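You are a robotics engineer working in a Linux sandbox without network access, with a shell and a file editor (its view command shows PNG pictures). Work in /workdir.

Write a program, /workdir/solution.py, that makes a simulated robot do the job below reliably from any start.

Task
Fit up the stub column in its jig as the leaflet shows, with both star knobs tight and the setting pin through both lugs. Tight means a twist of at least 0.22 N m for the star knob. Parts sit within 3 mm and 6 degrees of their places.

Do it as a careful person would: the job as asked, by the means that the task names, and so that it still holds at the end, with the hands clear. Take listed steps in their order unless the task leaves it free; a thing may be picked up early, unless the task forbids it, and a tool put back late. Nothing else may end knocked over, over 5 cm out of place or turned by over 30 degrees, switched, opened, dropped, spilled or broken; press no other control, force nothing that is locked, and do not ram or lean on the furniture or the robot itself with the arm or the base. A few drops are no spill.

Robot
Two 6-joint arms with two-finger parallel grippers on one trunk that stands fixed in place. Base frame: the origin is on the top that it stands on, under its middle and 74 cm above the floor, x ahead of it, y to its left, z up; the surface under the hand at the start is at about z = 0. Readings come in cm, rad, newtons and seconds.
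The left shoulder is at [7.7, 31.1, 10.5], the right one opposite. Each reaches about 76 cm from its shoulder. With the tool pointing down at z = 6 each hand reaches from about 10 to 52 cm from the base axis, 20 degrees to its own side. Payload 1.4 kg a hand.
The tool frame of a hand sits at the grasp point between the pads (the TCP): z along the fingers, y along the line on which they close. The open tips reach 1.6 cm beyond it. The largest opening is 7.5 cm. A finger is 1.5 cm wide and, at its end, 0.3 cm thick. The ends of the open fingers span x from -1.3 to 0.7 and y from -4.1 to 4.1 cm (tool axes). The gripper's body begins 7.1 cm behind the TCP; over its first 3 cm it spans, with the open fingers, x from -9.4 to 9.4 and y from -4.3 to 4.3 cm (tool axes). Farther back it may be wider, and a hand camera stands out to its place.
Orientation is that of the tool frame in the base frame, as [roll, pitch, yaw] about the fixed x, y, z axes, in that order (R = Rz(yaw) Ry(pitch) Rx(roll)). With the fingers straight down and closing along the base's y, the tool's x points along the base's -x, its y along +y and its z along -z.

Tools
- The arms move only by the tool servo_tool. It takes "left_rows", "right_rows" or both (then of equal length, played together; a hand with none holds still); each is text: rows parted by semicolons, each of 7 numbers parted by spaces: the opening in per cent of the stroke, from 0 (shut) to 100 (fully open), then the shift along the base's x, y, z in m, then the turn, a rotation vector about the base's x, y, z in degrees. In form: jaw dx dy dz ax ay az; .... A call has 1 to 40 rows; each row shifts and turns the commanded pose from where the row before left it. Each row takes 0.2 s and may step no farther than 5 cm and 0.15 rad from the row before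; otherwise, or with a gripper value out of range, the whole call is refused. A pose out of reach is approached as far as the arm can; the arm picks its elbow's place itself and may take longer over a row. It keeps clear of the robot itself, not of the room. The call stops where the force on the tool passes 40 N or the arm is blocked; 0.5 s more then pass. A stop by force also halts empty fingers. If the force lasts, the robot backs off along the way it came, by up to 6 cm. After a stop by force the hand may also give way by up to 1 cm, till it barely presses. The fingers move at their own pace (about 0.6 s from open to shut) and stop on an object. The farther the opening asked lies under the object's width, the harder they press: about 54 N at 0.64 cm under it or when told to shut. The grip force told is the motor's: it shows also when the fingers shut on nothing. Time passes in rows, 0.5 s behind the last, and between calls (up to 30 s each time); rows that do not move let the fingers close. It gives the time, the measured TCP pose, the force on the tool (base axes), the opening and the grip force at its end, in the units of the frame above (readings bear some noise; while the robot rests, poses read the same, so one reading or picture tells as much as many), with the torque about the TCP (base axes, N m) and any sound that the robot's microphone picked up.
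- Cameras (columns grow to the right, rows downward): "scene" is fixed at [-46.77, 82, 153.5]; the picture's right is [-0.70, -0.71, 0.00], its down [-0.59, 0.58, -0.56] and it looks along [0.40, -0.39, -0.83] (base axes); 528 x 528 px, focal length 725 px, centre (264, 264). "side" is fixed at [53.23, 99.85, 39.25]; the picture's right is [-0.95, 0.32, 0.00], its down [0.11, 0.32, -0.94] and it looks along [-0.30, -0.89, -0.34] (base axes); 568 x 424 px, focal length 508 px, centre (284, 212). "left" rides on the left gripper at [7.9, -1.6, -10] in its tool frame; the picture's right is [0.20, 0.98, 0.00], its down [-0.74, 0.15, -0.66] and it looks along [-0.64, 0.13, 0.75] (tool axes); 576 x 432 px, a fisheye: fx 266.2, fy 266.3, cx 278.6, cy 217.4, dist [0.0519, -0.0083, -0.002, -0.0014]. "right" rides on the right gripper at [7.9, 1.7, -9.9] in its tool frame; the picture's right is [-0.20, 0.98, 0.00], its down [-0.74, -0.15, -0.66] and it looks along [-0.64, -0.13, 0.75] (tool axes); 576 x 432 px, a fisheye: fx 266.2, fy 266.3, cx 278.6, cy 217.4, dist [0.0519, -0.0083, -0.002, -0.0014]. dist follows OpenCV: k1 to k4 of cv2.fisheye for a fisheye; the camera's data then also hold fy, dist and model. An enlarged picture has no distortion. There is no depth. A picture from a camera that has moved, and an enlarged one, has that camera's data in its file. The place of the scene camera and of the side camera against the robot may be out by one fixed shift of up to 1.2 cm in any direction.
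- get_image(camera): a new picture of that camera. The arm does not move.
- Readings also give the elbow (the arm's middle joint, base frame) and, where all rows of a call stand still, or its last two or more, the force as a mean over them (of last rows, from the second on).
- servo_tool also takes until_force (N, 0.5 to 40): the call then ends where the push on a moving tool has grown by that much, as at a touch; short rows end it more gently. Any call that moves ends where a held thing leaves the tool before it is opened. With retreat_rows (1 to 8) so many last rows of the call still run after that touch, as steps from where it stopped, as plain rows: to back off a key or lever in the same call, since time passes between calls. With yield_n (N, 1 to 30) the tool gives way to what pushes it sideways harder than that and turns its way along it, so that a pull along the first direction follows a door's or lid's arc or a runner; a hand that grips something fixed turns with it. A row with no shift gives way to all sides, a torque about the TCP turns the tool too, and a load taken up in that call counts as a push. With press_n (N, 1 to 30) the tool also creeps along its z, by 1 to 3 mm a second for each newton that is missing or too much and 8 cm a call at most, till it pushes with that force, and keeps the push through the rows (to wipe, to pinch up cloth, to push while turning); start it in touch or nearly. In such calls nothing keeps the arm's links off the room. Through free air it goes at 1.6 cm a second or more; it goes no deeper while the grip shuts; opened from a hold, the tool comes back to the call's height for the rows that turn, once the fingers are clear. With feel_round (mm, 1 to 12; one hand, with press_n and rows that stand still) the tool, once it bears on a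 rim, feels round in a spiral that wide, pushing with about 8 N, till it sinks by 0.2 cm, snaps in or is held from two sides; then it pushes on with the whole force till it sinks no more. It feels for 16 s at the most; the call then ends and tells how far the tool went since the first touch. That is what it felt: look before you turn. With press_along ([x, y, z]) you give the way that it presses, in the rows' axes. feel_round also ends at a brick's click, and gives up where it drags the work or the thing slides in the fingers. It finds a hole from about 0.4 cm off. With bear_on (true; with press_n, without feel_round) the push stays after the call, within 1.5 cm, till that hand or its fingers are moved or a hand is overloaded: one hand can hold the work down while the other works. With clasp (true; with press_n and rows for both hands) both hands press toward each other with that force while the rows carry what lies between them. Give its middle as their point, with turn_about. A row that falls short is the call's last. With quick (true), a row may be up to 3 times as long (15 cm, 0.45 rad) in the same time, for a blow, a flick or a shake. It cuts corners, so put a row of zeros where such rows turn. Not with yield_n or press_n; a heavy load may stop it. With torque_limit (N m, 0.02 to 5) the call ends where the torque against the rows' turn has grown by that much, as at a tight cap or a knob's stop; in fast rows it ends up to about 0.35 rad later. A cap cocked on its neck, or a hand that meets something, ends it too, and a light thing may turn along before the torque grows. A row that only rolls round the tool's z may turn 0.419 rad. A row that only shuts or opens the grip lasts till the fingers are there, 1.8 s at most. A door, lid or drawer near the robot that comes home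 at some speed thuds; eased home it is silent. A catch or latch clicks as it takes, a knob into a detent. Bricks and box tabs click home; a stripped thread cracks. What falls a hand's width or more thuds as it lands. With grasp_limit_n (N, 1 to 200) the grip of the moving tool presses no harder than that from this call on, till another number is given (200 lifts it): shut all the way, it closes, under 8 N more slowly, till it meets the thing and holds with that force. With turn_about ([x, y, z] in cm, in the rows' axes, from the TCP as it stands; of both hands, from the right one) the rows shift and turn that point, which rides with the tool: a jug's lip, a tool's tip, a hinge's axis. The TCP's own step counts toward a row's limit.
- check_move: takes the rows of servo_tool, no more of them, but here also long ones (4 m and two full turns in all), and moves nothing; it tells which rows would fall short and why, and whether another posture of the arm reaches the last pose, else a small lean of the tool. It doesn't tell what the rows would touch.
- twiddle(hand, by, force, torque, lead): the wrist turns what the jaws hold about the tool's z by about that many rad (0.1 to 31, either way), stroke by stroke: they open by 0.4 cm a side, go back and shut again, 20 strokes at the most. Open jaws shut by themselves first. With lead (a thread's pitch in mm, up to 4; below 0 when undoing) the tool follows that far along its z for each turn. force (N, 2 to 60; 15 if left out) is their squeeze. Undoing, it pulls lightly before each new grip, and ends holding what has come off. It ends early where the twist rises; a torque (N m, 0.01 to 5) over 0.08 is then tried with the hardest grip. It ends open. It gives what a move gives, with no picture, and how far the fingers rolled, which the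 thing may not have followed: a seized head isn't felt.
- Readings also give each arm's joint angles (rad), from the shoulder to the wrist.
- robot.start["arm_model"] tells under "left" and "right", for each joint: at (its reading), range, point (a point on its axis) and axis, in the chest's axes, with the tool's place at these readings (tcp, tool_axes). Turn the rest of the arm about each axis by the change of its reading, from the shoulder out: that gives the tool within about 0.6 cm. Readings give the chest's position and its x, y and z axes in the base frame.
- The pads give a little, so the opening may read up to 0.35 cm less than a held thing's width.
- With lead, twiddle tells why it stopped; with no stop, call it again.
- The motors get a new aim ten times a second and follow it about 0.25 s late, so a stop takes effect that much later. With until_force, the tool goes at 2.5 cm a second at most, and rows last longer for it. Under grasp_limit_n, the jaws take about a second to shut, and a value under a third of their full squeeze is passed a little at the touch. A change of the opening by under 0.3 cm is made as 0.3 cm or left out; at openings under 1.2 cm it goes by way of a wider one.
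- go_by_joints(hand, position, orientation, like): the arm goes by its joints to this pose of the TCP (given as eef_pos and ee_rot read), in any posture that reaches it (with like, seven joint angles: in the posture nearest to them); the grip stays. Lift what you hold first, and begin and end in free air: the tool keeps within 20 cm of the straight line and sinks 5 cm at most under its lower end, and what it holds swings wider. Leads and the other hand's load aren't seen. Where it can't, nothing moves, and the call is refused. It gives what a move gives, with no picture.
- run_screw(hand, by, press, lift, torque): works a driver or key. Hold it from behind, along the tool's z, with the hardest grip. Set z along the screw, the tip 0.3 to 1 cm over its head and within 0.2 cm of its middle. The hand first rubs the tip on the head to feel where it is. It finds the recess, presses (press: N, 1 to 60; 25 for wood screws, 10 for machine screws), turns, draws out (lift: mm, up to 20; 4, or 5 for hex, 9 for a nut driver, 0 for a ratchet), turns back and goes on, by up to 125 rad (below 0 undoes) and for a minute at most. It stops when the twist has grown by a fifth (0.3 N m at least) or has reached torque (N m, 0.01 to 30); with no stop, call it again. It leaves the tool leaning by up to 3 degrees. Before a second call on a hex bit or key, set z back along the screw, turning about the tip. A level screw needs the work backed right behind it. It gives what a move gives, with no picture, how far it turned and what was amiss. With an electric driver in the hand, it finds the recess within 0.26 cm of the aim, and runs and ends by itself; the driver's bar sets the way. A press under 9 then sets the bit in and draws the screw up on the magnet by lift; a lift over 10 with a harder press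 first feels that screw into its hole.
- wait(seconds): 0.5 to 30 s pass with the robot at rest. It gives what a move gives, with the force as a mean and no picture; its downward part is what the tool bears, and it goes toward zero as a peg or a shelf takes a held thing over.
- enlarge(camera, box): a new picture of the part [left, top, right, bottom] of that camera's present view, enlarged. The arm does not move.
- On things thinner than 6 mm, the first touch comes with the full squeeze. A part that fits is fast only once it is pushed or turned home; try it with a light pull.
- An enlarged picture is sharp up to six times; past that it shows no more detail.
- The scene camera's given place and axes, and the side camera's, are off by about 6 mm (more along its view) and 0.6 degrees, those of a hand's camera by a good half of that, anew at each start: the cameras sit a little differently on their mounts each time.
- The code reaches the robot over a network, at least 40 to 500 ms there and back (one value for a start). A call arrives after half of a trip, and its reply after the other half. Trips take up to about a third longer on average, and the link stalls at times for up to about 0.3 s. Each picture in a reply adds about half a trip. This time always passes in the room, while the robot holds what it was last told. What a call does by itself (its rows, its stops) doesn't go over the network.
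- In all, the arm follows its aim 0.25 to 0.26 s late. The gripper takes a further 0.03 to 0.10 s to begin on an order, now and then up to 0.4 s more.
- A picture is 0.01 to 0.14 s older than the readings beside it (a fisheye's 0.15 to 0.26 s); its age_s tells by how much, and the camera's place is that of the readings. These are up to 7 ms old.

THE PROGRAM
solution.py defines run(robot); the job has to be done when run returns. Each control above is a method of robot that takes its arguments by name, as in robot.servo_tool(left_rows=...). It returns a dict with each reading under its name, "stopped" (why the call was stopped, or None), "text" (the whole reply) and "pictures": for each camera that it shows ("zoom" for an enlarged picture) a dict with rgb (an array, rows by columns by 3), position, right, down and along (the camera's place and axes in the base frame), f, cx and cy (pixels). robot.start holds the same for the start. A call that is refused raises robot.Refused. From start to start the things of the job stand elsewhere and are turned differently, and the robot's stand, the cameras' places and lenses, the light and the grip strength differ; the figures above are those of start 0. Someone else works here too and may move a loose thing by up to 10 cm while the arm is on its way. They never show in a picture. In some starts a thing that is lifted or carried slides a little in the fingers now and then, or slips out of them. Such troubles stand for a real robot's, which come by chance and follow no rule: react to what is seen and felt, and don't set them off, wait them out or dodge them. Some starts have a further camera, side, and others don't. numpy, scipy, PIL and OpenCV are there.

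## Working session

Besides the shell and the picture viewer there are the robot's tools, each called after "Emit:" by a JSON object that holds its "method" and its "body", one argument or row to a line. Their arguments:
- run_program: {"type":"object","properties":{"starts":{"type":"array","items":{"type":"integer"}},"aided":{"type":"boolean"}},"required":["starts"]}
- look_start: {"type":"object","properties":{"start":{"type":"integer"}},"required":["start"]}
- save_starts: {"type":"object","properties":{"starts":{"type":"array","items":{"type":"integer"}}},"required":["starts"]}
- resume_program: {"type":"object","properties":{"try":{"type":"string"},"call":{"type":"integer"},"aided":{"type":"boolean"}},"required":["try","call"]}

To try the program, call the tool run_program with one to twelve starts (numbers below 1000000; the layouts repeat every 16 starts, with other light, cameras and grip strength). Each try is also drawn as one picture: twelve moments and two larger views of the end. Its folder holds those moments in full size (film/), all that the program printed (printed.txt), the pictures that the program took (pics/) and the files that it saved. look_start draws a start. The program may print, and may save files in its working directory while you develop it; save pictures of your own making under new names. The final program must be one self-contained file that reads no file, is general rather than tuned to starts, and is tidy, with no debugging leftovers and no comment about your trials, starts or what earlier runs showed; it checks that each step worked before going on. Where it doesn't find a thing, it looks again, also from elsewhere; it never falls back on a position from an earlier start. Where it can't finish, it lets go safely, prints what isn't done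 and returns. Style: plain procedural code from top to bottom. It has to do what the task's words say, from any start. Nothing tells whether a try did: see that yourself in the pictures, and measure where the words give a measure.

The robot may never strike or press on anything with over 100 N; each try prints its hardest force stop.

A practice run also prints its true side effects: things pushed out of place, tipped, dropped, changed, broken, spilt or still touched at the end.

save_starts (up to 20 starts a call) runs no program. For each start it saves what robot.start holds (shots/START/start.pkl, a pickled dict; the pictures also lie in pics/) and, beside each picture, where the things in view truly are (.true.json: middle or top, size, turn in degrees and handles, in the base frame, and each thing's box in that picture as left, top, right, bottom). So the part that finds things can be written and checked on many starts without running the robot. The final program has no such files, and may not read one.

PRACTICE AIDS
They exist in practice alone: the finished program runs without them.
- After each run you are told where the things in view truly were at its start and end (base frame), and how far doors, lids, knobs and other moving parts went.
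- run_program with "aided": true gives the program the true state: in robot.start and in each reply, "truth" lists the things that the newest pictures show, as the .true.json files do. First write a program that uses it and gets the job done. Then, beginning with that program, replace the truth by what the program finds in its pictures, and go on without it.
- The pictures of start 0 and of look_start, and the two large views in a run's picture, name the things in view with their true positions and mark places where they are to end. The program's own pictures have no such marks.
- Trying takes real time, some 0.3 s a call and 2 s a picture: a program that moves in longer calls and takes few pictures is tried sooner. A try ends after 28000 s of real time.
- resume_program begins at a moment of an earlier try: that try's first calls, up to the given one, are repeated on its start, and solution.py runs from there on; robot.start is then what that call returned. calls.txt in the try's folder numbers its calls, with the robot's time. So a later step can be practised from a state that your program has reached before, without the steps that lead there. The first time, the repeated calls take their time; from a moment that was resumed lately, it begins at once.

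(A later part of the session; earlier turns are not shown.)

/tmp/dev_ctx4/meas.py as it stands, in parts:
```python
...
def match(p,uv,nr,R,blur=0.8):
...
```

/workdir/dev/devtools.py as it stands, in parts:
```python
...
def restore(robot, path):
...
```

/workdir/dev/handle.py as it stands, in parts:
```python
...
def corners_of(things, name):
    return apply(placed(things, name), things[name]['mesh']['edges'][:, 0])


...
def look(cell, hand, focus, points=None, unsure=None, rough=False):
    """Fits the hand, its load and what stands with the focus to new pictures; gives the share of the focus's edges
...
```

View /tmp/a.png

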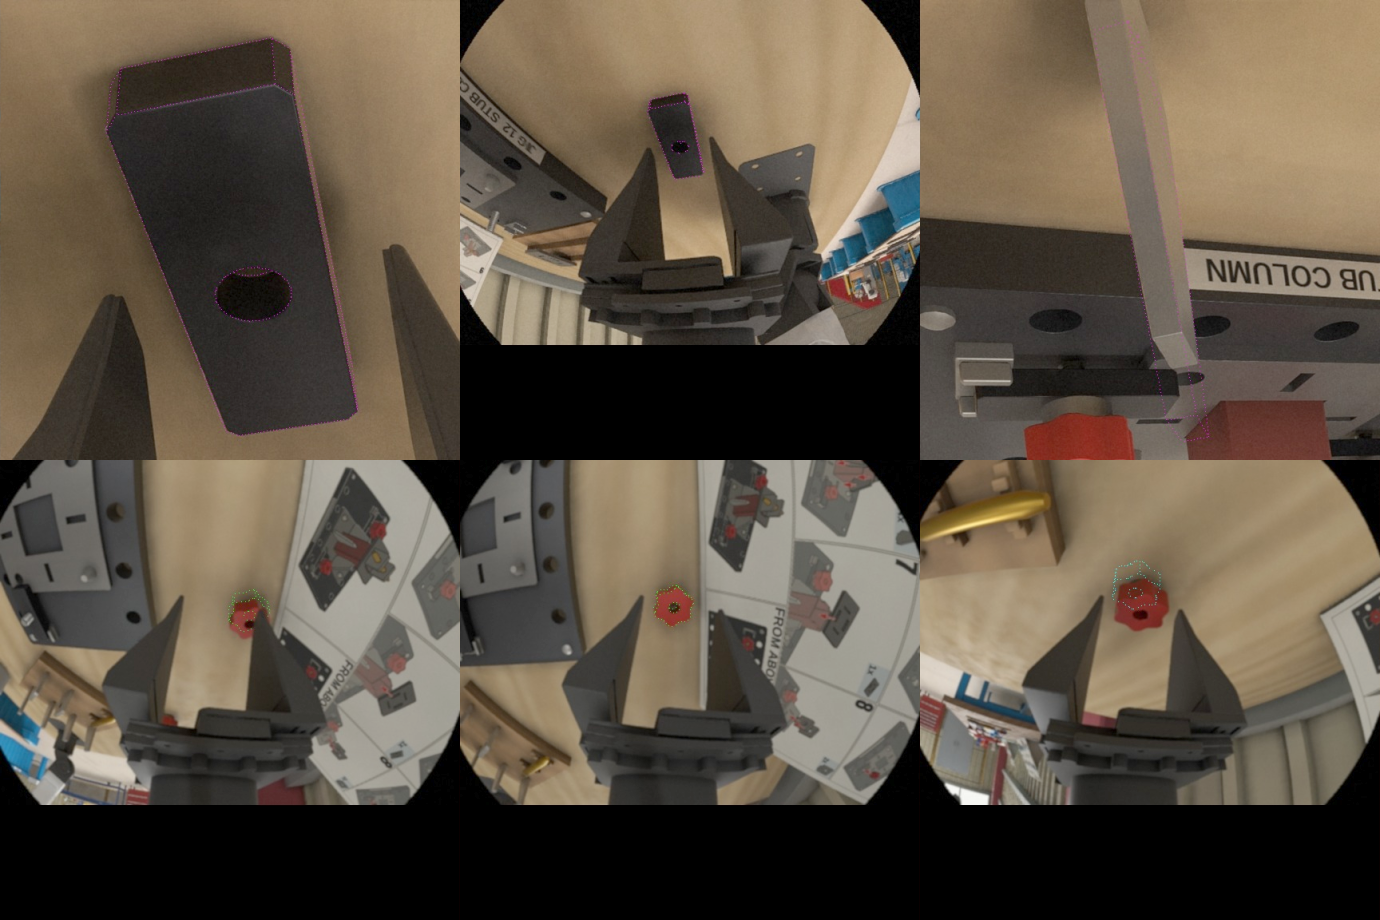

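```bash
cd /workdir/runs; sed -n '420,478p;625,745p' 032_start124/log.txt | grep -v "moved\|^look\|checkpoint" | cut -c1-150; cat 032_start124/printed.txt | tail -5
```

```text
  shut 0.53
AGAIN gusset 2 gusset 2 0.56 0.56
  gripped [ 0.01 -0.01 -0.01 -0.29  0.2  -0.28]
  lined 0.32 0.7 [ 0.22 -0.    0.79 -3.52  2.61 -0.22]
  lined 0.25 0.25 [ 0.11 -0.23  0.98 -4.07  2.77  0.05]
  lined 0.23 0.47 [ 0.1  -0.2   0.98 -4.    2.54 -0.01]
  lined 0.21 0.4 [ 0.1  -0.16  0.98 -4.09  2.62  0.04]
  seat 0 [ 0.2  -0.06  0.9   0.09 -0.81 -0.21] [6.8, 0.7, 11.0]
  seat seen [ 0.21  0.05  0.41  0.68 -0.8  -0.17]
  lined 0.5 0.54 [ 0.24 -0.01  0.5   3.72  2.65 -0.41]
  lined 0.33 0.6 [ 0.21  0.01  0.72  3.87  2.42 -0.02]
  lined 0.34 0.62 [ 0.01  0.4   0.97  4.5   3.01 -0.46]
  lined 0.33 0.76 [ 0.01  0.39  0.98  4.45  2.4  -0.18]
  seat 1 [-0.04  0.39  0.94  1.79  0.06 -0.67] [9.5, 0.0, 7.1]
  seat seen [-0.03  0.35  0.93  1.76 -0.4  -0.74]
  lined 0.34 2.61 [-0.06  0.23  0.89 -2.08  1.34 -0.47]
  lined 0.3 2.81 [-0.07  0.19  0.89 -2.06  1.02 -0.36]
  lined 0.24 2.74 [-0.08  0.13  0.89 -1.9   1.28 -0.27]
  lined 0.17 2.79 [-0.09  0.06  0.86 -1.78  1.4  -0.43]
  seat 2 [ 0.71  0.33  0.94  2.01 -2.54 -0.74] [3.2, 1.7, 3.0]
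AGAIN right sole 0.14 0.77
  lined 0.4 0.28 [ 0.01  0.06  1.24 -3.96  2.77  0.25]
AGAIN gusset 3 gusset 3 0.52 0.8
SLID gusset 3 [ 0.4  -0.    0.54  0.36  1.48 -0.17]
  lined 0.31 1.03 [-0.08  0.06  0.61 -3.13  2.54 -0.2 ]
  lined 0.33 0.36 [-0.11  0.11  0.62 -3.77  3.26  0.19]
  lined 0.3 0.81 [-0.08  0.07  0.63 -3.67  2.29  0.32]
  seat 0 [-0.08  0.02  0.59 -0.68  0.74 -0.43] [-7.0, -1.7, 10.2]
  seat seen [-0.04  0.    0.65  0.22  0.28 -0.79]
  lined 1.08 2.73 [-0.08 -0.95  0.68  1.29  2.63 -0.18]
  lined 0.33 0.53 [-0.12 -0.11  0.61  3.69  3.13 -0.52]
  lined 0.29 0.56 [-0.11 -0.14  0.71  3.54  2.72  0.03]
  lined 0.17 0.98 [-0.16  0.21  0.92  4.46  3.87 -0.16]
  seat 1 [-0.15 -0.05  0.59  0.38  2.21  0.01] [-1.5, 2.5, 1.0]
  seat seen [-0.05 -0.02  0.63 -0.01  1.26  0.01]
  lined 0.11 0.46 [-0.08 -0.03  0.79 -3.67  2.96  0.43]
  seat 2 [-0.12  0.05  0.55 -0.01  2.3  -0.17] [-3.1, 0.8, 3.0]
  seat seen [-0.07  0.06  0.62  0.13  2.07 -0.49]
  lined 0.14 0.41 [-0.12  0.05  0.75  3.92  3.05 -0.51]
  lined 0.06 0.5 [-0.12  0.12  0.89  4.37  3.31 -0.  ]
  seat 3 [-0.17  0.16  0.63  1.31  1.56  0.48] [-1.4, 1.6, -1.0]
  seat seen [-0.11  0.28  0.67  1.13  2.06  0.44]
  lined 0.09 1.0 [-0.06 -0.12  0.8  -4.36  2.08  0.28]
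  lined 0.27 0.83 [-0.08 -0.03  1.14 -3.23  3.23  0.31]
  lined 0.1 0.6 [-0.08 -0.06  0.78 -4.59  2.96  0.02]
  seat 4 [-0.11  0.11  0.53 -0.63  1.87 -0.23] [-1.2, -2.5, 3.2]
  seat seen [-0.11  0.12  0.62 -0.26  2.41 -0.69]
  lined 0.2 0.66 [-0.11 -0.1   0.9   3.7   2.47 -0.36]
  lined 0.11 0.69 [-0.15  0.15  0.88  3.96  3.69 -0.1 ]
  seat 5 [-0.28  0.21  0.58  1.    2.36 -0.  ] [-2.9, 2.1, 2.0]
  seat seen [-0.07  0.36  0.66  0.61  1.72  0.05]
  lined 0.12 0.43 [-0.07 -0.13  0.77 -4.31  2.72  0.2 ]
  seat 6 [-0.16  0.08  0.58 -0.72  1.74  0.08] [-2.5, -0.5, 2.8]
  seat seen [-0.12  0.13  0.63 -0.15  2.4  -0.68]
  lined 0.15 0.38 [-0.15  0.08  0.74  4.08  2.91 -0.46]
  lined 0.11 0.61 [-0.11 -0.01  0.88  4.1   2.4   0.  ]
  seat 7 [-0.   -0.03  0.11  0.84 -0.06  0.17] [-0.6, 1.3, 0.2]
  seat seen [ 0.08  0.04  0.15  0.71 -0.28  0.53]
```

```bash
cd /workdir/runs; sed -n '400,500p' 032_start124/log.txt | grep -v "checkpoint" | cut -c1-150
```

```text
  stand 0.6 0.29 [-0.09  0.03  0.58 -0.06  0.29  0.34]
  stand 0.9 0.59 [-0.06  0.03  0.58 -0.06  0.29  0.34]
look 100 gusset 2 gus2=0.71/310 hand [ 0.02  0.01 -0.18 -0.06 -0.28 -0.01]
   moved gusset 2 [-0.2  -0.09  0.    0.    0.    0.58]
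IN PLACE gusset 2 0.71 [-0.2  -0.09  0.    0.    0.    0.58]
DONE gusset 2 t 1185.5
PICK gusset 2 right lean 0 cost 5.05 t 1185.5
look 101 gusset 2 gus2=0.63/275 hand [-0.03  0.02 -0.25 -0.45 -0.88 -0.  ]
   moved gusset 2 [ 0.28 -0.21  0.    0.    0.    0.17]
  miss 2.46 1.15
look 102 gusset 2 gus2=0.64/282 hand [-0.01 -0.03  0.02  0.06 -0.07 -0.01]
   moved gusset 2 [0.02 0.1  0.   0.   0.   0.17]
  miss 0.19 0.72
  miss 4.11 0.72
look 103 gusset 2 gus2=0.60/322 hand [-0.01 -0.03  0.09 -0.17 -0.32  0.02]
   moved gusset 2 [ 0.03  0.12  0.    0.    0.   -0.47]
  miss 0.21 0.37
look 104 gusset 2 gus2=0.60/326 hand [-0.   -0.    0.01  0.13 -0.2  -0.  ]
   moved gusset 2 [0.   0.02 0.   0.   0.   0.08]
  miss 0.11 0.36
  shut 0.53
AGAIN gusset 2 gusset 2 0.56 0.56
look 105 gusset 2 gus2=0.56/266 hand [ 0.01  0.01 -0.03 -0.5   0.07 -0.03]
   moved gusset 2 [-0.02 -0.02  0.    0.    0.    0.49]
  gripped [ 0.01 -0.01 -0.01 -0.29  0.2  -0.28]
look 106 gusset 2 gus2=0.66/255 hand [0. 0. 0. 0. 0. 0.]
   moved gusset 2 [ 0.02  0.03  0.02  0.6  -0.35 -0.41]
look 107 sole jigg=0.80/176 sole=0.70/131 gus2=0.49/10 hand [-0.18  0.18 -0.17 -0.37 -0.34  0.  ]
   moved sole [ 0.02  0.01 -0.01  0.11  0.06 -0.05]
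   moved gusset 2 [-0.02 -0.02 -0.03 -0.76  0.32  0.33]
look 108 sole jigg=0.80/147 sole=0.71/147 gus2=0.00/0 hand [ 0.11 -0.01 -0.05  0.26 -0.21 -0.12]
   moved sole [ 0.03 -0.   -0.   -0.13 -0.06  0.1 ]
  lined 0.32 0.7 [ 0.22 -0.    0.79 -3.52  2.61 -0.22]
look 109 sole jigg=0.80/160 sole=0.75/147 gus2=0.00/0 hand [ 0.12 -0.11  0.03 -0.08 -0.08 -0.11]
   moved sole [-0.02 -0.    0.    0.07 -0.09 -0.07]
  lined 0.25 0.25 [ 0.11 -0.23  0.98 -4.07  2.77  0.05]
look 110 sole jigg=0.82/159 sole=0.74/148 gus2=0.00/0 hand [ 0.04 -0.05  0.04 -0.08 -0.09 -0.08]
   moved sole [-0.    0.   -0.    0.01  0.01 -0.04]
  lined 0.23 0.47 [ 0.1  -0.2   0.98 -4.    2.54 -0.01]
look 111 sole jigg=0.81/161 sole=0.74/149 gus2=0.00/0 hand [ 0.05 -0.04  0.03 -0.05 -0.11 -0.03]
   moved sole [-0.01 -0.   -0.   -0.01 -0.02  0.04]
  lined 0.21 0.4 [ 0.1  -0.16  0.98 -4.09  2.62  0.04]
  seat 0 [ 0.2  -0.06  0.9   0.09 -0.81 -0.21] [6.8, 0.7, 11.0]
look 112 sole jigg=0.78/108 sole=0.69/111 gus2=0.00/0 hand [-0.07 -0.06  0.12 -0.01 -0.04  0.02]
   moved sole [ 0.   -0.01  0.    0.05  0.1   0.02]
  seat seen [ 0.21  0.05  0.41  0.68 -0.8  -0.17]
look 113 sole jigg=0.80/129 sole=0.83/77 gus2=0.00/0 hand [ 0.08 -0.01 -0.21 -0.07 -0.02  0.01]
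   moved sole [-0.   -0.   -0.   -0.02  0.03  0.11]
  lined 0.5 0.54 [ 0.24 -0.01  0.5   3.72  2.65 -0.41]
look 114 sole jigg=0.79/136 sole=0.83/74 gus2=0.00/0 hand [ 0.05 -0.02 -0.08 -0.05 -0.11 -0.05]
   moved sole [ 0.   -0.   -0.    0.01  0.02 -0.03]
  lined 0.33 0.6 [ 0.21  0.01  0.72  3.87  2.42 -0.02]
look 115 sole jigg=0.77/144 sole=0.79/92 gus2=0.30/3 hand [ 0.    0.04  0.1   0.16 -0.1  -0.11]
   moved sole [ 0.    0.    0.   -0.03 -0.24 -0.02]
  lined 0.34 0.62 [ 0.01  0.4   0.97  4.5   3.01 -0.46]
look 116 sole jigg=0.81/143 sole=0.83/93 gus2=0.00/0 hand [-0.01  0.08  0.05  0.11  0.02 -0.05]
   moved sole [-0.01  0.   -0.    0.01  0.15  0.  ]
  lined 0.33 0.76 [ 0.01  0.39  0.98  4.45  2.4  -0.18]
  seat 1 [-0.04  0.39  0.94  1.79  0.06 -0.67] [9.5, 0.0, 7.1]
look 117 sole jigg=0.77/126 sole=0.75/126 gus2=0.00/0 hand [ 0.02 -0.04  0.06  0.09 -0.06 -0.  ]
   moved sole [ 0.03 -0.    0.01 -0.1  -0.23 -0.02]
  seat seen [-0.03  0.35  0.93  1.76 -0.4  -0.74]
look 118 sole jigg=0.80/152 sole=0.77/159 gus2=0.00/0 hand [ 0.02  0.07  0.03  0.05 -0.06 -0.08]
   moved sole [-0.01  0.01 -0.   -0.03  0.02 -0.01]
  lined 0.34 2.61 [-0.06  0.23  0.89 -2.08  1.34 -0.47]
look 119 sole jigg=0.80/152 sole=0.79/158 gus2=0.00/0 hand [ 0.09  0.09  0.21  0.34 -0.46  0.01]
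   moved sole [-0.   -0.01  0.    0.05 -0.    0.02]
  lined 0.3 2.81 [-0.07  0.19  0.89 -2.06  1.02 -0.36]
look 120 sole jigg=0.79/155 sole=0.77/156 gus2=0.00/0 hand [-0.   -0.    0.1   0.12 -0.04 -0.07]
   moved sole [ 0.   -0.    0.   -0.03 -0.   -0.04]
  lined 0.24 2.74 [-0.08  0.13  0.89 -1.9   1.28 -0.27]
look 121 sole jigg=0.79/153 sole=0.76/159 gus2=0.00/0 hand [ 0.04  0.02  0.36  0.31 -0.35 -0.02]
   moved sole [ 0.    0.01  0.   -0.06 -0.05  0.03]
  lined 0.17 2.79 [-0.09  0.06  0.86 -1.78  1.4  -0.43]
  seat 2 [ 0.71  0.33  0.94  2.01 -2.54 -0.74] [3.2, 1.7, 3.0]
AGAIN right sole 0.14 0.77
look 122 sole jigg=0.77/105 sole=0.77/101 gus2=0.00/0 hand [-0.5  -0.2  -0.69 -1.16  1.7   0.4 ]
   moved sole [ 0.01 -0.01 -0.    0.11 -0.32 -0.07]
  seat seen [ 0.05  0.03  0.16  0.72 -0.68 -0.09]
look 123 gusset 2 jigg=0.79/130 gus2=0.00/0 hand [-0.04  0.08 -0.09  0.05  0.1  -0.01]
IN PLACE gusset 2 None [0. 0. 0. 0. 0. 0.]
look 124 jig jigg=0.83/172 hand [-0.16  0.14 -0.07 -0.61 -0.48  0.09]
   moved jig [0. 0. 0. 0. 0. 0.]
look 125 gusset 2 jigg=0.77/214 gus2=0.76/297 hand [ 0.05  0.   -0.02 -0.06  0.15 -0.02]
   moved gusset 2 [ 0.03 -0.02  0.05  0.35  0.15  0.14]
IN PLACE gusset 2 0.76 [ 0.07 -0.    0.05  0.32  0.29  0.09]
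DONE gusset 2 t 1371.7
PICK gusset 1 right lean 0 cost 9.64 t 1371.7
look 126 gusset 1 holr=0.78/301 gus1=0.76/277 hand [ 0.01  0.01 -0.07 -0.23 -0.4   0.04]
   moved gusset 1 [-0.02 -0.01 -0.   -0.08 -0.06 -0.01]
  miss 2.46 1.01
look 127 gusset 1 holr=0.80/300 gus1=0.76/300 hand [-0.01 -0.01  0.01  0.05  0.01 -0.01]
   moved gusset 1 [-0.   -0.   -0.   -0.03 -0.    0.16]
  miss 0.14 0.3
  miss 4.59 0.3
look 128 gusset 1 holr=0.79/301 gus1=0.79/341 hand [-0.03 -0.03  0.03 -0.03  0.02 -0.04]
   moved gusset 1 [ 0.01  0.01  0.    0.06 -0.06  0.03]
  miss 0.12 0.54
  shut 0.53
```

```bash
cd /workdir/runs; sed -n '618,700p' 032_start124/log.txt | grep -v "checkpoint\|moved sole" | cut -c1-150
```

```text
look 161 gusset 3 gus3=0.65/246 hand [ 0.   -0.    0.01 -0.24  0.23  0.02]
   moved gusset 3 [ 0.01 -0.01  0.    0.    0.   -0.31]
  gripped [-0.01 -0.03  0.01 -0.19 -0.77  0.34]
AGAIN gusset 3 gusset 3 0.49 0.51
look 162 gusset 3 gus3=0.49/250 hand [0. 0. 0. 0. 0. 0.]
   moved gusset 3 [-0.    0.07 -0.02 -0.39 -0.5  -0.61]
look 163 sole jigg=0.71/266 sole=0.73/187 gus3=0.56/67 hand [-0.35 -0.1  -0.26  0.21 -0.11 -0.34]
   moved gusset 3 [ 0.   -0.   -0.01  0.51  0.22  0.16]
look 164 sole jigg=0.69/359 sole=0.78/457 gus3=0.57/203 hand [ 0.02 -0.    0.1  -0.22  0.01 -0.27]
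   moved gusset 3 [ 0.04 -0.02 -0.02 -0.37 -0.44  0.44]
  lined 0.4 0.28 [ 0.01  0.06  1.24 -3.96  2.77  0.25]
AGAIN gusset 3 gusset 3 0.52 0.8
look 165 sole jigg=0.72/358 sole=0.80/431 gus3=0.80/191 hand [ 0.   -0.03  0.12 -0.03 -0.08  0.07]
   moved gusset 3 [-0.04 -0.02 -0.61  0.62 -0.76 -0.12]
SLID gusset 3 [ 0.4  -0.    0.54  0.36  1.48 -0.17]
  lined 0.31 1.03 [-0.08  0.06  0.61 -3.13  2.54 -0.2 ]
look 166 sole jigg=0.72/359 sole=0.82/445 gus3=0.78/211 hand [ 0.   -0.03 -0.07 -0.15 -0.03 -0.  ]
   moved gusset 3 [-0.01  0.01  0.01  0.    0.29 -0.06]
  lined 0.33 0.36 [-0.11  0.11  0.62 -3.77  3.26  0.19]
look 167 sole jigg=0.71/359 sole=0.81/457 gus3=0.78/210 hand [ 0.02 -0.04 -0.05 -0.12  0.05  0.05]
   moved gusset 3 [ 0.03  0.01  0.   -0.15 -0.35 -0.06]
  lined 0.3 0.81 [-0.08  0.07  0.63 -3.67  2.29  0.32]
  seat 0 [-0.08  0.02  0.59 -0.68  0.74 -0.43] [-7.0, -1.7, 10.2]
look 168 sole jigg=0.71/369 sole=0.80/447 gus3=0.80/204 hand [-0.    0.04  0.1   0.03 -0.07 -0.13]
   moved gusset 3 [ 0.01  0.01 -0.    0.37 -0.2   0.08]
  seat seen [-0.04  0.    0.65  0.22  0.28 -0.79]
look 169 sole jigg=0.69/370 sole=0.81/491 gus3=0.78/203 hand [-0.04  0.2  -0.15  0.64  0.31  0.01]
   moved gusset 3 [ 0.01 -0.04  0.01 -0.42 -0.12  0.09]
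  lined 1.08 2.73 [-0.08 -0.95  0.68  1.29  2.63 -0.18]
look 170 sole jigg=0.70/388 sole=0.81/452 gus3=0.80/199 hand [ 0.03 -0.13 -0.05 -0.41 -0.09  0.03]
   moved gusset 3 [-0.02  0.02 -0.02  0.17 -0.07 -0.43]
  lined 0.33 0.53 [-0.12 -0.11  0.61  3.69  3.13 -0.52]
look 171 sole jigg=0.69/380 sole=0.80/456 gus3=0.81/198 hand [ 0.04  0.11 -0.03  0.18 -0.01  0.07]
   moved gusset 3 [ 0.   -0.   -0.   -0.04 -0.04 -0.03]
  lined 0.29 0.56 [-0.11 -0.14  0.71  3.54  2.72  0.03]
look 172 sole jigg=0.69/376 sole=0.80/458 gus3=0.81/197 hand [-0.05 -0.05 -0.01 -0.04  0.02 -0.12]
   moved gusset 3 [-0.05 -0.01  0.   -0.08  0.62 -0.07]
  lined 0.17 0.98 [-0.16  0.21  0.92  4.46  3.87 -0.16]
  seat 1 [-0.15 -0.05  0.59  0.38  2.21  0.01] [-1.5, 2.5, 1.0]
look 173 sole jigg=0.69/373 sole=0.82/433 gus3=0.81/204 hand [-0.01  0.01  0.05  0.01  0.02  0.04]
   moved gusset 3 [ 0.09  0.02  0.02 -0.12 -0.82  0.42]
  seat seen [-0.05 -0.02  0.63 -0.01  1.26  0.01]
look 174 sole jigg=0.71/361 sole=0.81/449 gus3=0.79/208 hand [ 0.04  0.   -0.07 -0.07  0.01  0.09]
   moved gusset 3 [-0.01  0.   -0.    0.33  0.21  0.03]
  lined 0.11 0.46 [-0.08 -0.03  0.79 -3.67  2.96  0.43]
  seat 2 [-0.12  0.05  0.55 -0.01  2.3  -0.17] [-3.1, 0.8, 3.0]
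look 175 sole jigg=0.70/373 sole=0.80/425 gus3=0.80/205 hand [-0.05 -0.02  0.08  0.08 -0.06 -0.07]
   moved gusset 3 [ 0.   -0.01 -0.   -0.04 -0.09  0.02]
  seat seen [-0.07  0.06  0.62  0.13  2.07 -0.49]
look 176 sole jigg=0.67/385 sole=0.80/443 gus3=0.82/197 hand [ 0.11  0.06 -0.09  0.    0.14  0.02]
   moved gusset 3 [-0.03 -0.01 -0.01 -0.12  0.16 -0.41]
  lined 0.14 0.41 [-0.12  0.05  0.75  3.92  3.05 -0.51]
look 177 sole jigg=0.69/373 sole=0.80/450 gus3=0.82/194 hand [-0.03  0.    0.01 -0.   -0.01 -0.05]
   moved gusset 3 [-0.    0.   -0.    0.02 -0.01  0.  ]
  lined 0.06 0.5 [-0.12  0.12  0.89  4.37  3.31 -0.  ]
  seat 3 [-0.17  0.16  0.63  1.31  1.56  0.48] [-1.4, 1.6, -1.0]
look 178 sole jigg=0.70/380 sole=0.80/442 gus3=0.78/200 hand [-0.06 -0.05  0.03 -0.04 -0.18 -0.05]
   moved gusset 3 [-0.01  0.01  0.02  0.15  0.51  0.32]
  seat seen [-0.11  0.28  0.67  1.13  2.06  0.44]
look 179 sole jigg=0.73/351 sole=0.81/447 gus3=0.81/210 hand [ 0.06  0.03 -0.05 -0.05  0.2   0.23]
   moved gusset 3 [ 0.06  0.   -0.   -0.3  -0.78  0.  ]
  lined 0.09 1.0 [-0.06 -0.12  0.8  -4.36  2.08  0.28]
look 180 sole jigg=0.72/359 sole=0.81/458 gus3=0.80/200 hand [ 0.02  0.02  0.01  0.03 -0.06 -0.02]
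   moved gusset 3 [-0.01  0.   -0.    0.31  0.08  0.03]
```

```bash
cd /workdir/runs; grep -n "SLID\|slipped" 032_*/log.txt 028_*/log.txt | cut -c1-140; grep -n "^PICK" 032_start124/log.txt; cd ../dev; ./S 032_start124:161 162 164 165 106 w107
```

```text
032_start124/log.txt:350:SLID post [ 0.43  0.    0.38 -0.3   1.4  -0.29]
032_start124/log.txt:636:SLID gusset 3 [ 0.4  -0.    0.54  0.36  1.48 -0.17]
032_start124/log.txt:885:SLID lug 2 [ 0.17  0.    0.17  0.04 -0.86 -0.28]
27:PICK sole left lean 0 cost 2.72 t 113.1
62:PICK strap 2 left lean 24 cost 3.23 t 164.7
101:PICK strap 1 right lean 24 cost 4.35 t 228.4
152:PICK knob 1 left lean 0 cost 3.25 t 324.0
234:PICK knob 2 right lean 0 cost 3.18 t 683.7
324:PICK post left lean 30 cost 1.88 t 1065.5
374:PICK gusset 2 right lean 0 cost 9.61 t 1133.5
406:PICK gusset 2 right lean 0 cost 5.05 t 1185.5
489:PICK gusset 1 right lean 0 cost 9.64 t 1371.7
520:PICK gusset 1 right lean 0 cost 5.05 t 1420.5
574:PICK gusset 3 right lean 0 cost 8.24 t 1492.0
605:PICK gusset 3 left lean 45 cost 3.88 t 1540.2
751:PICK gusset 4 right lean 0 cost 8.41 t 1808.5
782:PICK gusset 4 right lean 38 cost 4.19 t 1861.2
825:PICK head left lean 24 cost 3.08 t 1912.0
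864:PICK lug 2 right lean 30 cost 2.57 t 1962.6
906:PICK lug 1 right lean 30 cost 2.7 t 2013.8
946:PICK pin right lean 45 cost 3.22 t 2061.9
```

View /tmp/a.png

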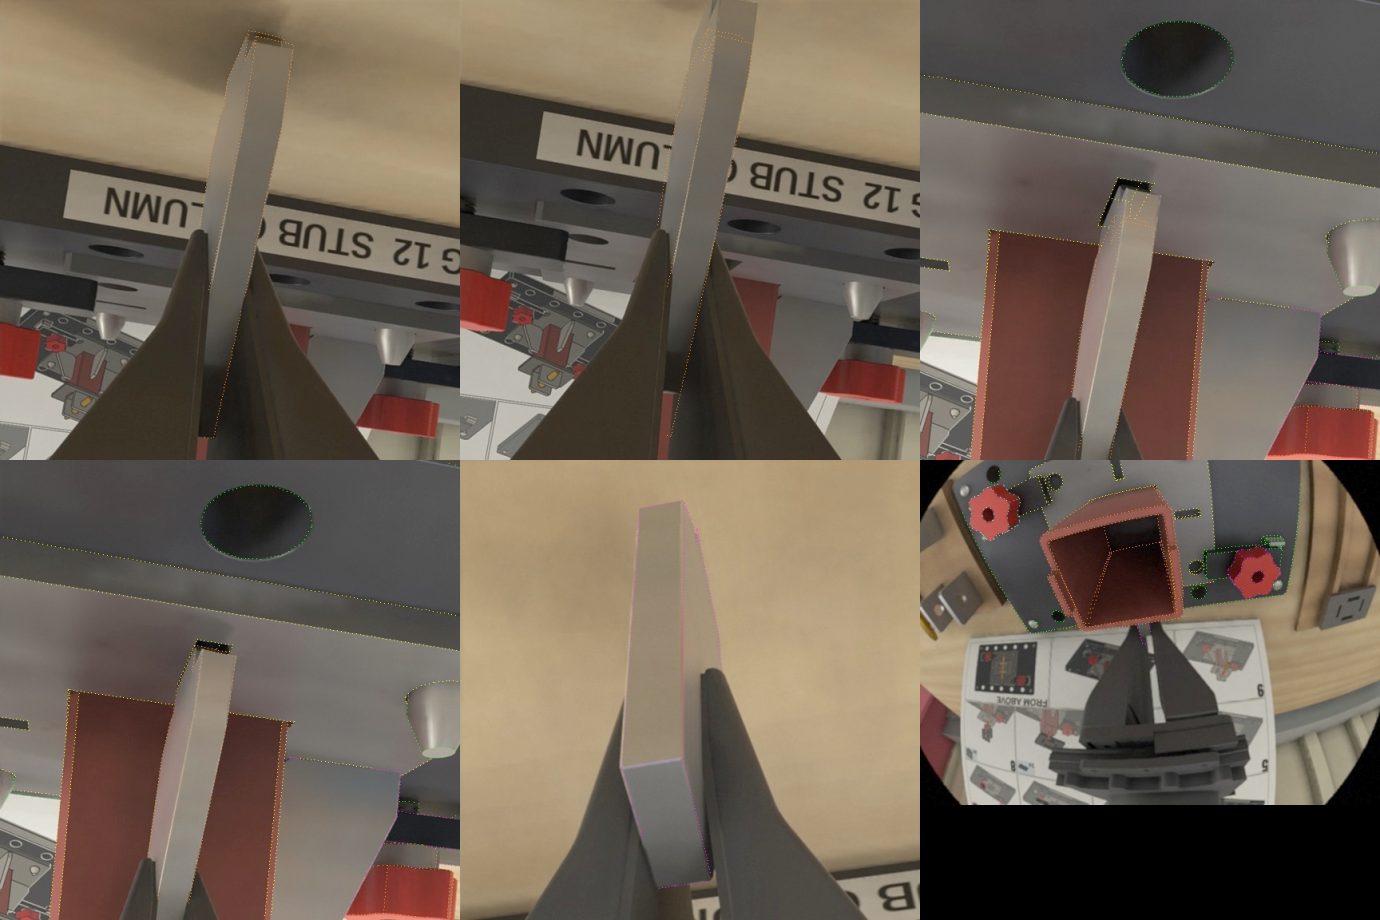

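```bash
cd /workdir/runs; cat > /workdir/dev/A <<'E'
#!/usr/bin/env python
# A glob...: seat attempts per part
import sys,glob,re
for d in sorted(sum((glob.glob('/workdir/runs/'+a+'*') for a in sys.argv[1:]),[])):
    out=[];cur=None
    for l in open(d+'/log.txt'):
        if l.startswith('PICK'):
            m=re.match(r'PICK (\w+) ?(\d?) (\w+) lean (-?\d+)',l); cur=[m[1][:2]+m[2]+m[3][0]+m[4],0,'']; out.append(cur)
        elif cur and re.match(r'  seat \d',l): cur[1]+=1
        elif cur and l.startswith('  stand') and '_' not in cur[2]: cur[2]+='_'
        elif cur and l.startswith('TROUBLE'): cur[2]+='!'
        elif cur and l.startswith('SLID'): cur[2]+='~'
        elif cur and l.startswith('STOP') and 'torque' not in l and 'twist' not in l: cur[2]+='#'
        elif cur and l.startswith('TOUCH'): cur[2]+='t'
    print(d[-12:].split('start')[1],' '.join(f"{a}{':%d'%n if n>1 else ''}{s}" for a,n,s in out))
E
chmod +x /workdir/dev/A; /workdir/dev/A 032 028 027
```

```text
100 sol0 st1l0 st2l0 kn2l0 kn1r0 pol15 gu3r45 gu3l0 gu2r45 gu2l38 gu4r45 gu1r45 hel12 lu2r30 lu1r30
101 sol0 st1l0 st2l24 kn1l0
105 sol0 st2l0 st1l0 kn1l0 kn2r0 pol30 gu1l45 gu1l0 gu2l45 gu3l45 gu4r45 hel12 lu2r45 lu1r45 pil45
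110 sol0 st2l0 st1l0 kn1l12
111 sol0 st2l0
99 sol0 st1l0
111 sol0 st2l0 st1l12 kn1l0 kn2l0 pol45 gu2l45 gu2l0 gu1l45 gu4r45 gu3l45 hel12 lu2r45 lu1r45:3 pil45!
113 sol0 st1l0 st2l12 kn1r24_ kn1l0 kn2r0 pol30 gu4r38_ gu4l7 gu2r-12_ gu2l45 gu3r0_ gu3r45 gu1r0_ gu1r45 hel24:2 lu2r30:2 lu1r30 pir45!!!!!!!!!!!!
114 sol0 st2l0 st1l40_ st1l0 kn2l0 kn1r36_ kn1l0 pol15 gu3r45! gu3l0 gu1l38!!!!!!!!!!!!
115 sol0 st2l0! st2l12 st1l12 kn1l0 kn2l12 pol45
116 sol0 st2l0 st1l0 kn2l0 kn1l24 pol15 gu3r45 gu3l0 gu4r45 gu4l45 gu2r45 gu1r45 hel12 lu2r45 lu1r30 pir45tt
118 sol0:2 st2l12 st1r12! st1r24 kn1l12 kn2r0 pol30 gu1r0_ gu1r45! gu1r38 gu4r0_ gu4l0 gu3r-12_ gu3l45 gu2r-12_ gu2r45 hel12 lu1r45 lu2r0_ lu2r30 pil32tt
119 sol0 st2l0 st1l-36:24!!!_ st1l0 kn1l0 kn2l12 pol30 gu1r0_ gu1l0 gu4r0_ gu4l45 gu3r0_ gu3r45 gu2r-12_ gu2r45 hel12 lu1r30 lu2r30 pir0t
123 sol0 st1l0 st2l0 kn2l0! kn2l24 kn1l12! kn1l-14 pol45!_ pol15
124 sol0 st2l24 st1r24 kn1l0 kn2r0 pol30~ gu2r0_ gu2r0:3 gu1r0_ gu1r0:2 gu3r0_ gu3l45:8~ gu4r0_ gu4r38 hel24 lu2r30~ lu1r30 pir45t
```

```bash
cd /workdir
cat > dev/rp.py <<'E'
# offline replay: Fake(run, [call numbers]) hands out stored pictures
import json,glob
from handle import *
from devtools import restore
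def pic(run,n):
    f=glob.glob(f'/workdir/runs/{run}/pics/{n:03d}_*.png')[0]; d=json.load(open(f[:-4]+'.json'))
    d['rgb']=cv2.imread(f)[:,:,::-1].copy(); return d
class Fake:
    start=None; Refused=Exception
    def __init__(s,run,ns): s.run,s.ns=run,list(ns)
    def get_image(s,camera): return {'pictures':{camera:pic(s.run,s.ns.pop(0))}}
    def enlarge(s,camera,box): return {'pictures':{'zoom':pic(s.run,s.ns.pop(0))}}
def load(run,label,ns=()):
    return restore(Fake(run,ns),f'/workdir/runs/{run}/cell_{label}.pkl')
E
cat runs/032_start123/pics/177_left.json; ls runs/032_start123/pics | grep -E "^(17[5-9]|36[3-7])"; ls runs/032_start118/pics | grep -E "^(68[0-9]|69[0-6])"
cat > /tmp/k1.py <<'E'
import sys,os; sys.path.insert(0,'/workdir/dev'); os.makedirs('/tmp/w',exist_ok=True); os.chdir('/tmp/w')
from rp import *
open('log.txt','w')
for run,label,ns in (('032_start123','trouble0',(177,178)),('032_start123','trouble1',(365,366))):
    cell=load(run,label,ns); plan,name=cell['plan']
    print(look(cell,plan['hand'],name,corners_of(cell['things'],name),rough=True))
print(open('log.txt').read())
E
python /tmp/k1.py
```

```text
176_left.json
176_left.png
177_zoom.json
177_zoom.png
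364_left.json
364_left.png
681_left.json
681_left.png
682_zoom.json
682_zoom.png
684_left.json
684_left.png
685_zoom.json
685_zoom.png
689_left.json
689_left.png
690_zoom.json
690_zoom.png
694_left.json
694_left.pngcat: runs/032_start123/pics/177_left.json: No such file or directory
Traceback (most recent call last):
  File "/tmp/k1.py", line 6, in <module>
    print(look(cell,plan['hand'],name,corners_of(cell['things'],name),rough=True))
          ~~~~^^^^^^^^^^^^^^^^^^^^^^^^^^^^^^^^^^^^^^^^^^^^^^^^^^^^^^^^^^^^^^^^^^^
  File "/workdir/dev/handle.py", line 96, in look
    views.append((close_picture(cell, hand, apply(inverse(placed(scene, 'camera')), points)), 'camera'))
                  ~~~~~~~~~~~~~^^^^^^^^^^^^^^^^^^^^^^^^^^^^^^^^^^^^^^^^^^^^^^^^^^^^^^^^^^^^^
  File "/workdir/dev/see.py", line 29, in close_picture
    return cell['robot'].enlarge(camera=hand, box=[int(v) for v in (*low, *high)])['pictures']['zoom']
           ~~~~~~~~~~~~~~~~~~~~~^^^^^^^^^^^^^^^^^^^^^^^^^^^^^^^^^^^^^^^^^^^^^^^^^^
  File "/workdir/dev/devtools.py", line 10, in call
    return f(**kw)
  File "/workdir/dev/rp.py", line 12, in enlarge
    def enlarge(s,camera,box): return {'pictures':{'zoom':pic(s.run,s.ns.pop(0))}}
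                                                          ~~~^^^^^^^^^^^^^^^^^^^
  File "/workdir/dev/rp.py", line 6, in pic
    f=glob.glob(f'/workdir/runs/{run}/pics/{n:03d}_*.png')[0]; d=json.load(open(f[:-4]+'.json'))
      ~~~~~~~~~~~~~~~~~~~~~~~~~~~~~~~~~~~~~~~~~~~~~~~~~~~~^^^
IndexError: list index out of range
```

```bash
cd /workdir; ls runs/032_start123/pics | wc -l; cat runs/032_start123/pics/176_left.json | tr -d ' \n'; echo; cat > /tmp/k1.py <<'E'
import sys,os; sys.path.insert(0,'/workdir/dev'); os.makedirs('/tmp/w',exist_ok=True); os.chdir('/tmp/w')
from rp import *
open('log.txt','w')
for run,label,ns in (('032_start123','trouble0',(176,177)),('032_start123','trouble1',(364,))):
    cell=load(run,label,ns); plan,name=cell['plan']
    t=time.time()
    print(look(cell,plan['hand'],name,corners_of(cell['things'],name) if len(ns)>1 else None,rough=True),time.time()-t)
print(open('log.txt').read())
E
python /tmp/k1.py; sed -n 262,280p runs/032_start123/log.txt;  sed -n 149,168p runs/032_start123/log.txt; grep -n "offsets\|jig view\|locate" runs/032_start123/log.txt
```

```text
432
{"position":[-0.63,58.09,11.39],"right":[-0.367,0.9247,0.1017],"down":[0.6723,0.1882,0.7159],"along":[0.6428,0.3312,-0.6907],"f":266.2,"cx":278.6,"cy":217.4,"fy":266.3,"dist":[0.0519,-0.0083,-0.002,-0.0014],"model":"fisheye","age_s":0.169}
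0.24387616830089578 0.6068265438079834
0.20899048644045642 0.3272085189819336
AGAIN knob 2 knob 2 0.24 0.24
look 1 knob 2 kno2=0.24/284 hand [-0.07  0.04  0.38  0.04  1.01 -0.  ]
AGAIN knob 1 knob 1 0.21 0.16
look 2 knob 1 kno1=0.21/79 hand [-0.2  -0.03 -0.01 -0.21  0.09 -0.03]

PICK knob 1 left lean 12 cost 5.16 t 704.1
AGAIN knob 1 knob 1 0.09 0.16
look 62 knob 1 kno1=0.16/525 hand [-0.01  0.01 -0.18  0.55 -0.11 -0.  ]
TROUBLE the knob 1 is not where it was None 
== checkpoint trouble 1 call 366 time 713.7
look 63 knob 1 kno1=0.78/46 hand [-0.03  0.02 -0.68 -0.23  0.09  0.01]
   moved knob 1 [ 0.36 -0.22  0.    0.    0.   -0.01]
look 64 knob 1 kno1=0.75/329 hand [ 0.   -0.05 -0.42  1.7  -0.19  0.01]
   moved knob 1 [-0.02  0.14  0.    0.    0.   -0.32]
PICK knob 1 left lean -14 cost 6.56 t 725.2
look 65 knob 1 kno1=0.71/482 hand [-0.06 -0.02 -1.07  1.4  -0.57  0.  ]
   moved knob 1 [0.58 0.   0.   0.   0.   0.25]
  miss 2.51 3.8
look 66 knob 1 kno1=0.73/491 hand [0.02 0.04 0.08 0.38 0.5  0.01]
   moved knob 1 [-0.06 -0.16  0.    0.    0.   -0.13]
  miss 0.33 0.87
look 67 knob 1 kno1=0.72/495 hand [ 0.01  0.   -0.06 -0.05  0.05  0.  ]
   moved knob 1 [-0.06 -0.    0.    0.    0.   -0.07]
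  miss 0.24 0.47
PICK knob 2 left lean 0 cost 3.12 t 285.3
AGAIN knob 2 knob 2 0.08 0.15
look 32 knob 2 kno2=0.15/397 hand [-0.02  0.04 -0.04 -0.21  0.28  0.01]
TROUBLE the knob 2 is not where it was None 
== checkpoint trouble 0 call 178 time 292.8
AGAIN knob 2 knob 2 0.17 0.23
look 33 knob 2 kno2=0.23/45 hand [-0.16  0.32 -0.13  0.3   0.08 -0.01]
AGAIN knob 2 knob 2 0.01 0.22
AGAIN knob 2 knob 2 0.22 0.78
look 34 knob 2 kno2=0.78/55 hand [-0.13  0.31 -0.05  0.28  0.1   0.01]
   moved knob 2 [ 1.17 -5.37  0.07 -0.2   0.5  -4.15]
PICK knob 2 left lean 24 cost 7.35 t 299.4
look 35 knob 2 kno2=0.67/526 hand [-0.01 -0.02 -0.43 -0.07  0.67 -0.01]
   moved knob 2 [0.18 0.15 0.   0.   0.   0.76]
  miss 1.57 2.1
look 36 knob 2 kno2=0.62/556 hand [-0.    0.    0.04  0.15  0.35  0.01]
   moved knob 2 [ 0.01 -0.01  0.    0.    0.   -0.18]
  miss 0.03 0.5
  miss 3.78 0.5
look 37 knob 2 kno2=0.60/590 hand [ 0.    0.02  0.03  0.   -0.52 -0.01]
5:jig view left 0.74 323.0
6:jig view right 0.81 171.0
7:jig view left 0.75 257.0
8:jig view left 0.77 321.0
9:jig view left 0.73 333.0
10:jig view left 0.75 337.0
11:jig view left 0.5 307.0
12:jig view left 0.68 360.0
13:jig view left 0.6 144.0
14:jig view right 0.82 370.0
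15:jig view right 0.78 347.0
16:jig view right 0.82 375.0
17:jig view right 0.76 345.0
18:offsets [ 0.03 -0.7  -0.13  7.95  1.85 -1.36 -0.   -0.    0.35 -0.07  1.1  -2.    1.33 -0.9   0.94  0.    0.   -0.17] rms 1.34 jig [32.04 25.14] -0.09
19:locate rest [(0.48, array([36.6 , 50.47])), (0.25, array([31.05, 55.63])), (0.23, array([31.35, 45.2 ]))]
20:locate holder [(0.48, array([21.8 , -5.68]))]
21:locate leaflet [(0.61, array([53.77, 21.71])), (0.54, array([53.84, 21.36])), (0.5, array([54.12, 21.98]))]
22:locate post [(0.33, array([57.75, 59.17]))]
23:locate strap 1 [(0.53, array([12.12, 50.61])), (0.39, array([ 9.34, 59.68]))]
24:locate strap 2 [(0.39, array([ 9.34, 59.68]))]
25:locate knob 1 [(0.67, array([40.01, -9.2 ])), (0.66, array([48.42, 19.7 ]))]
26:locate knob 2 [(0.66, array([48.42, 19.7 ]))]
```

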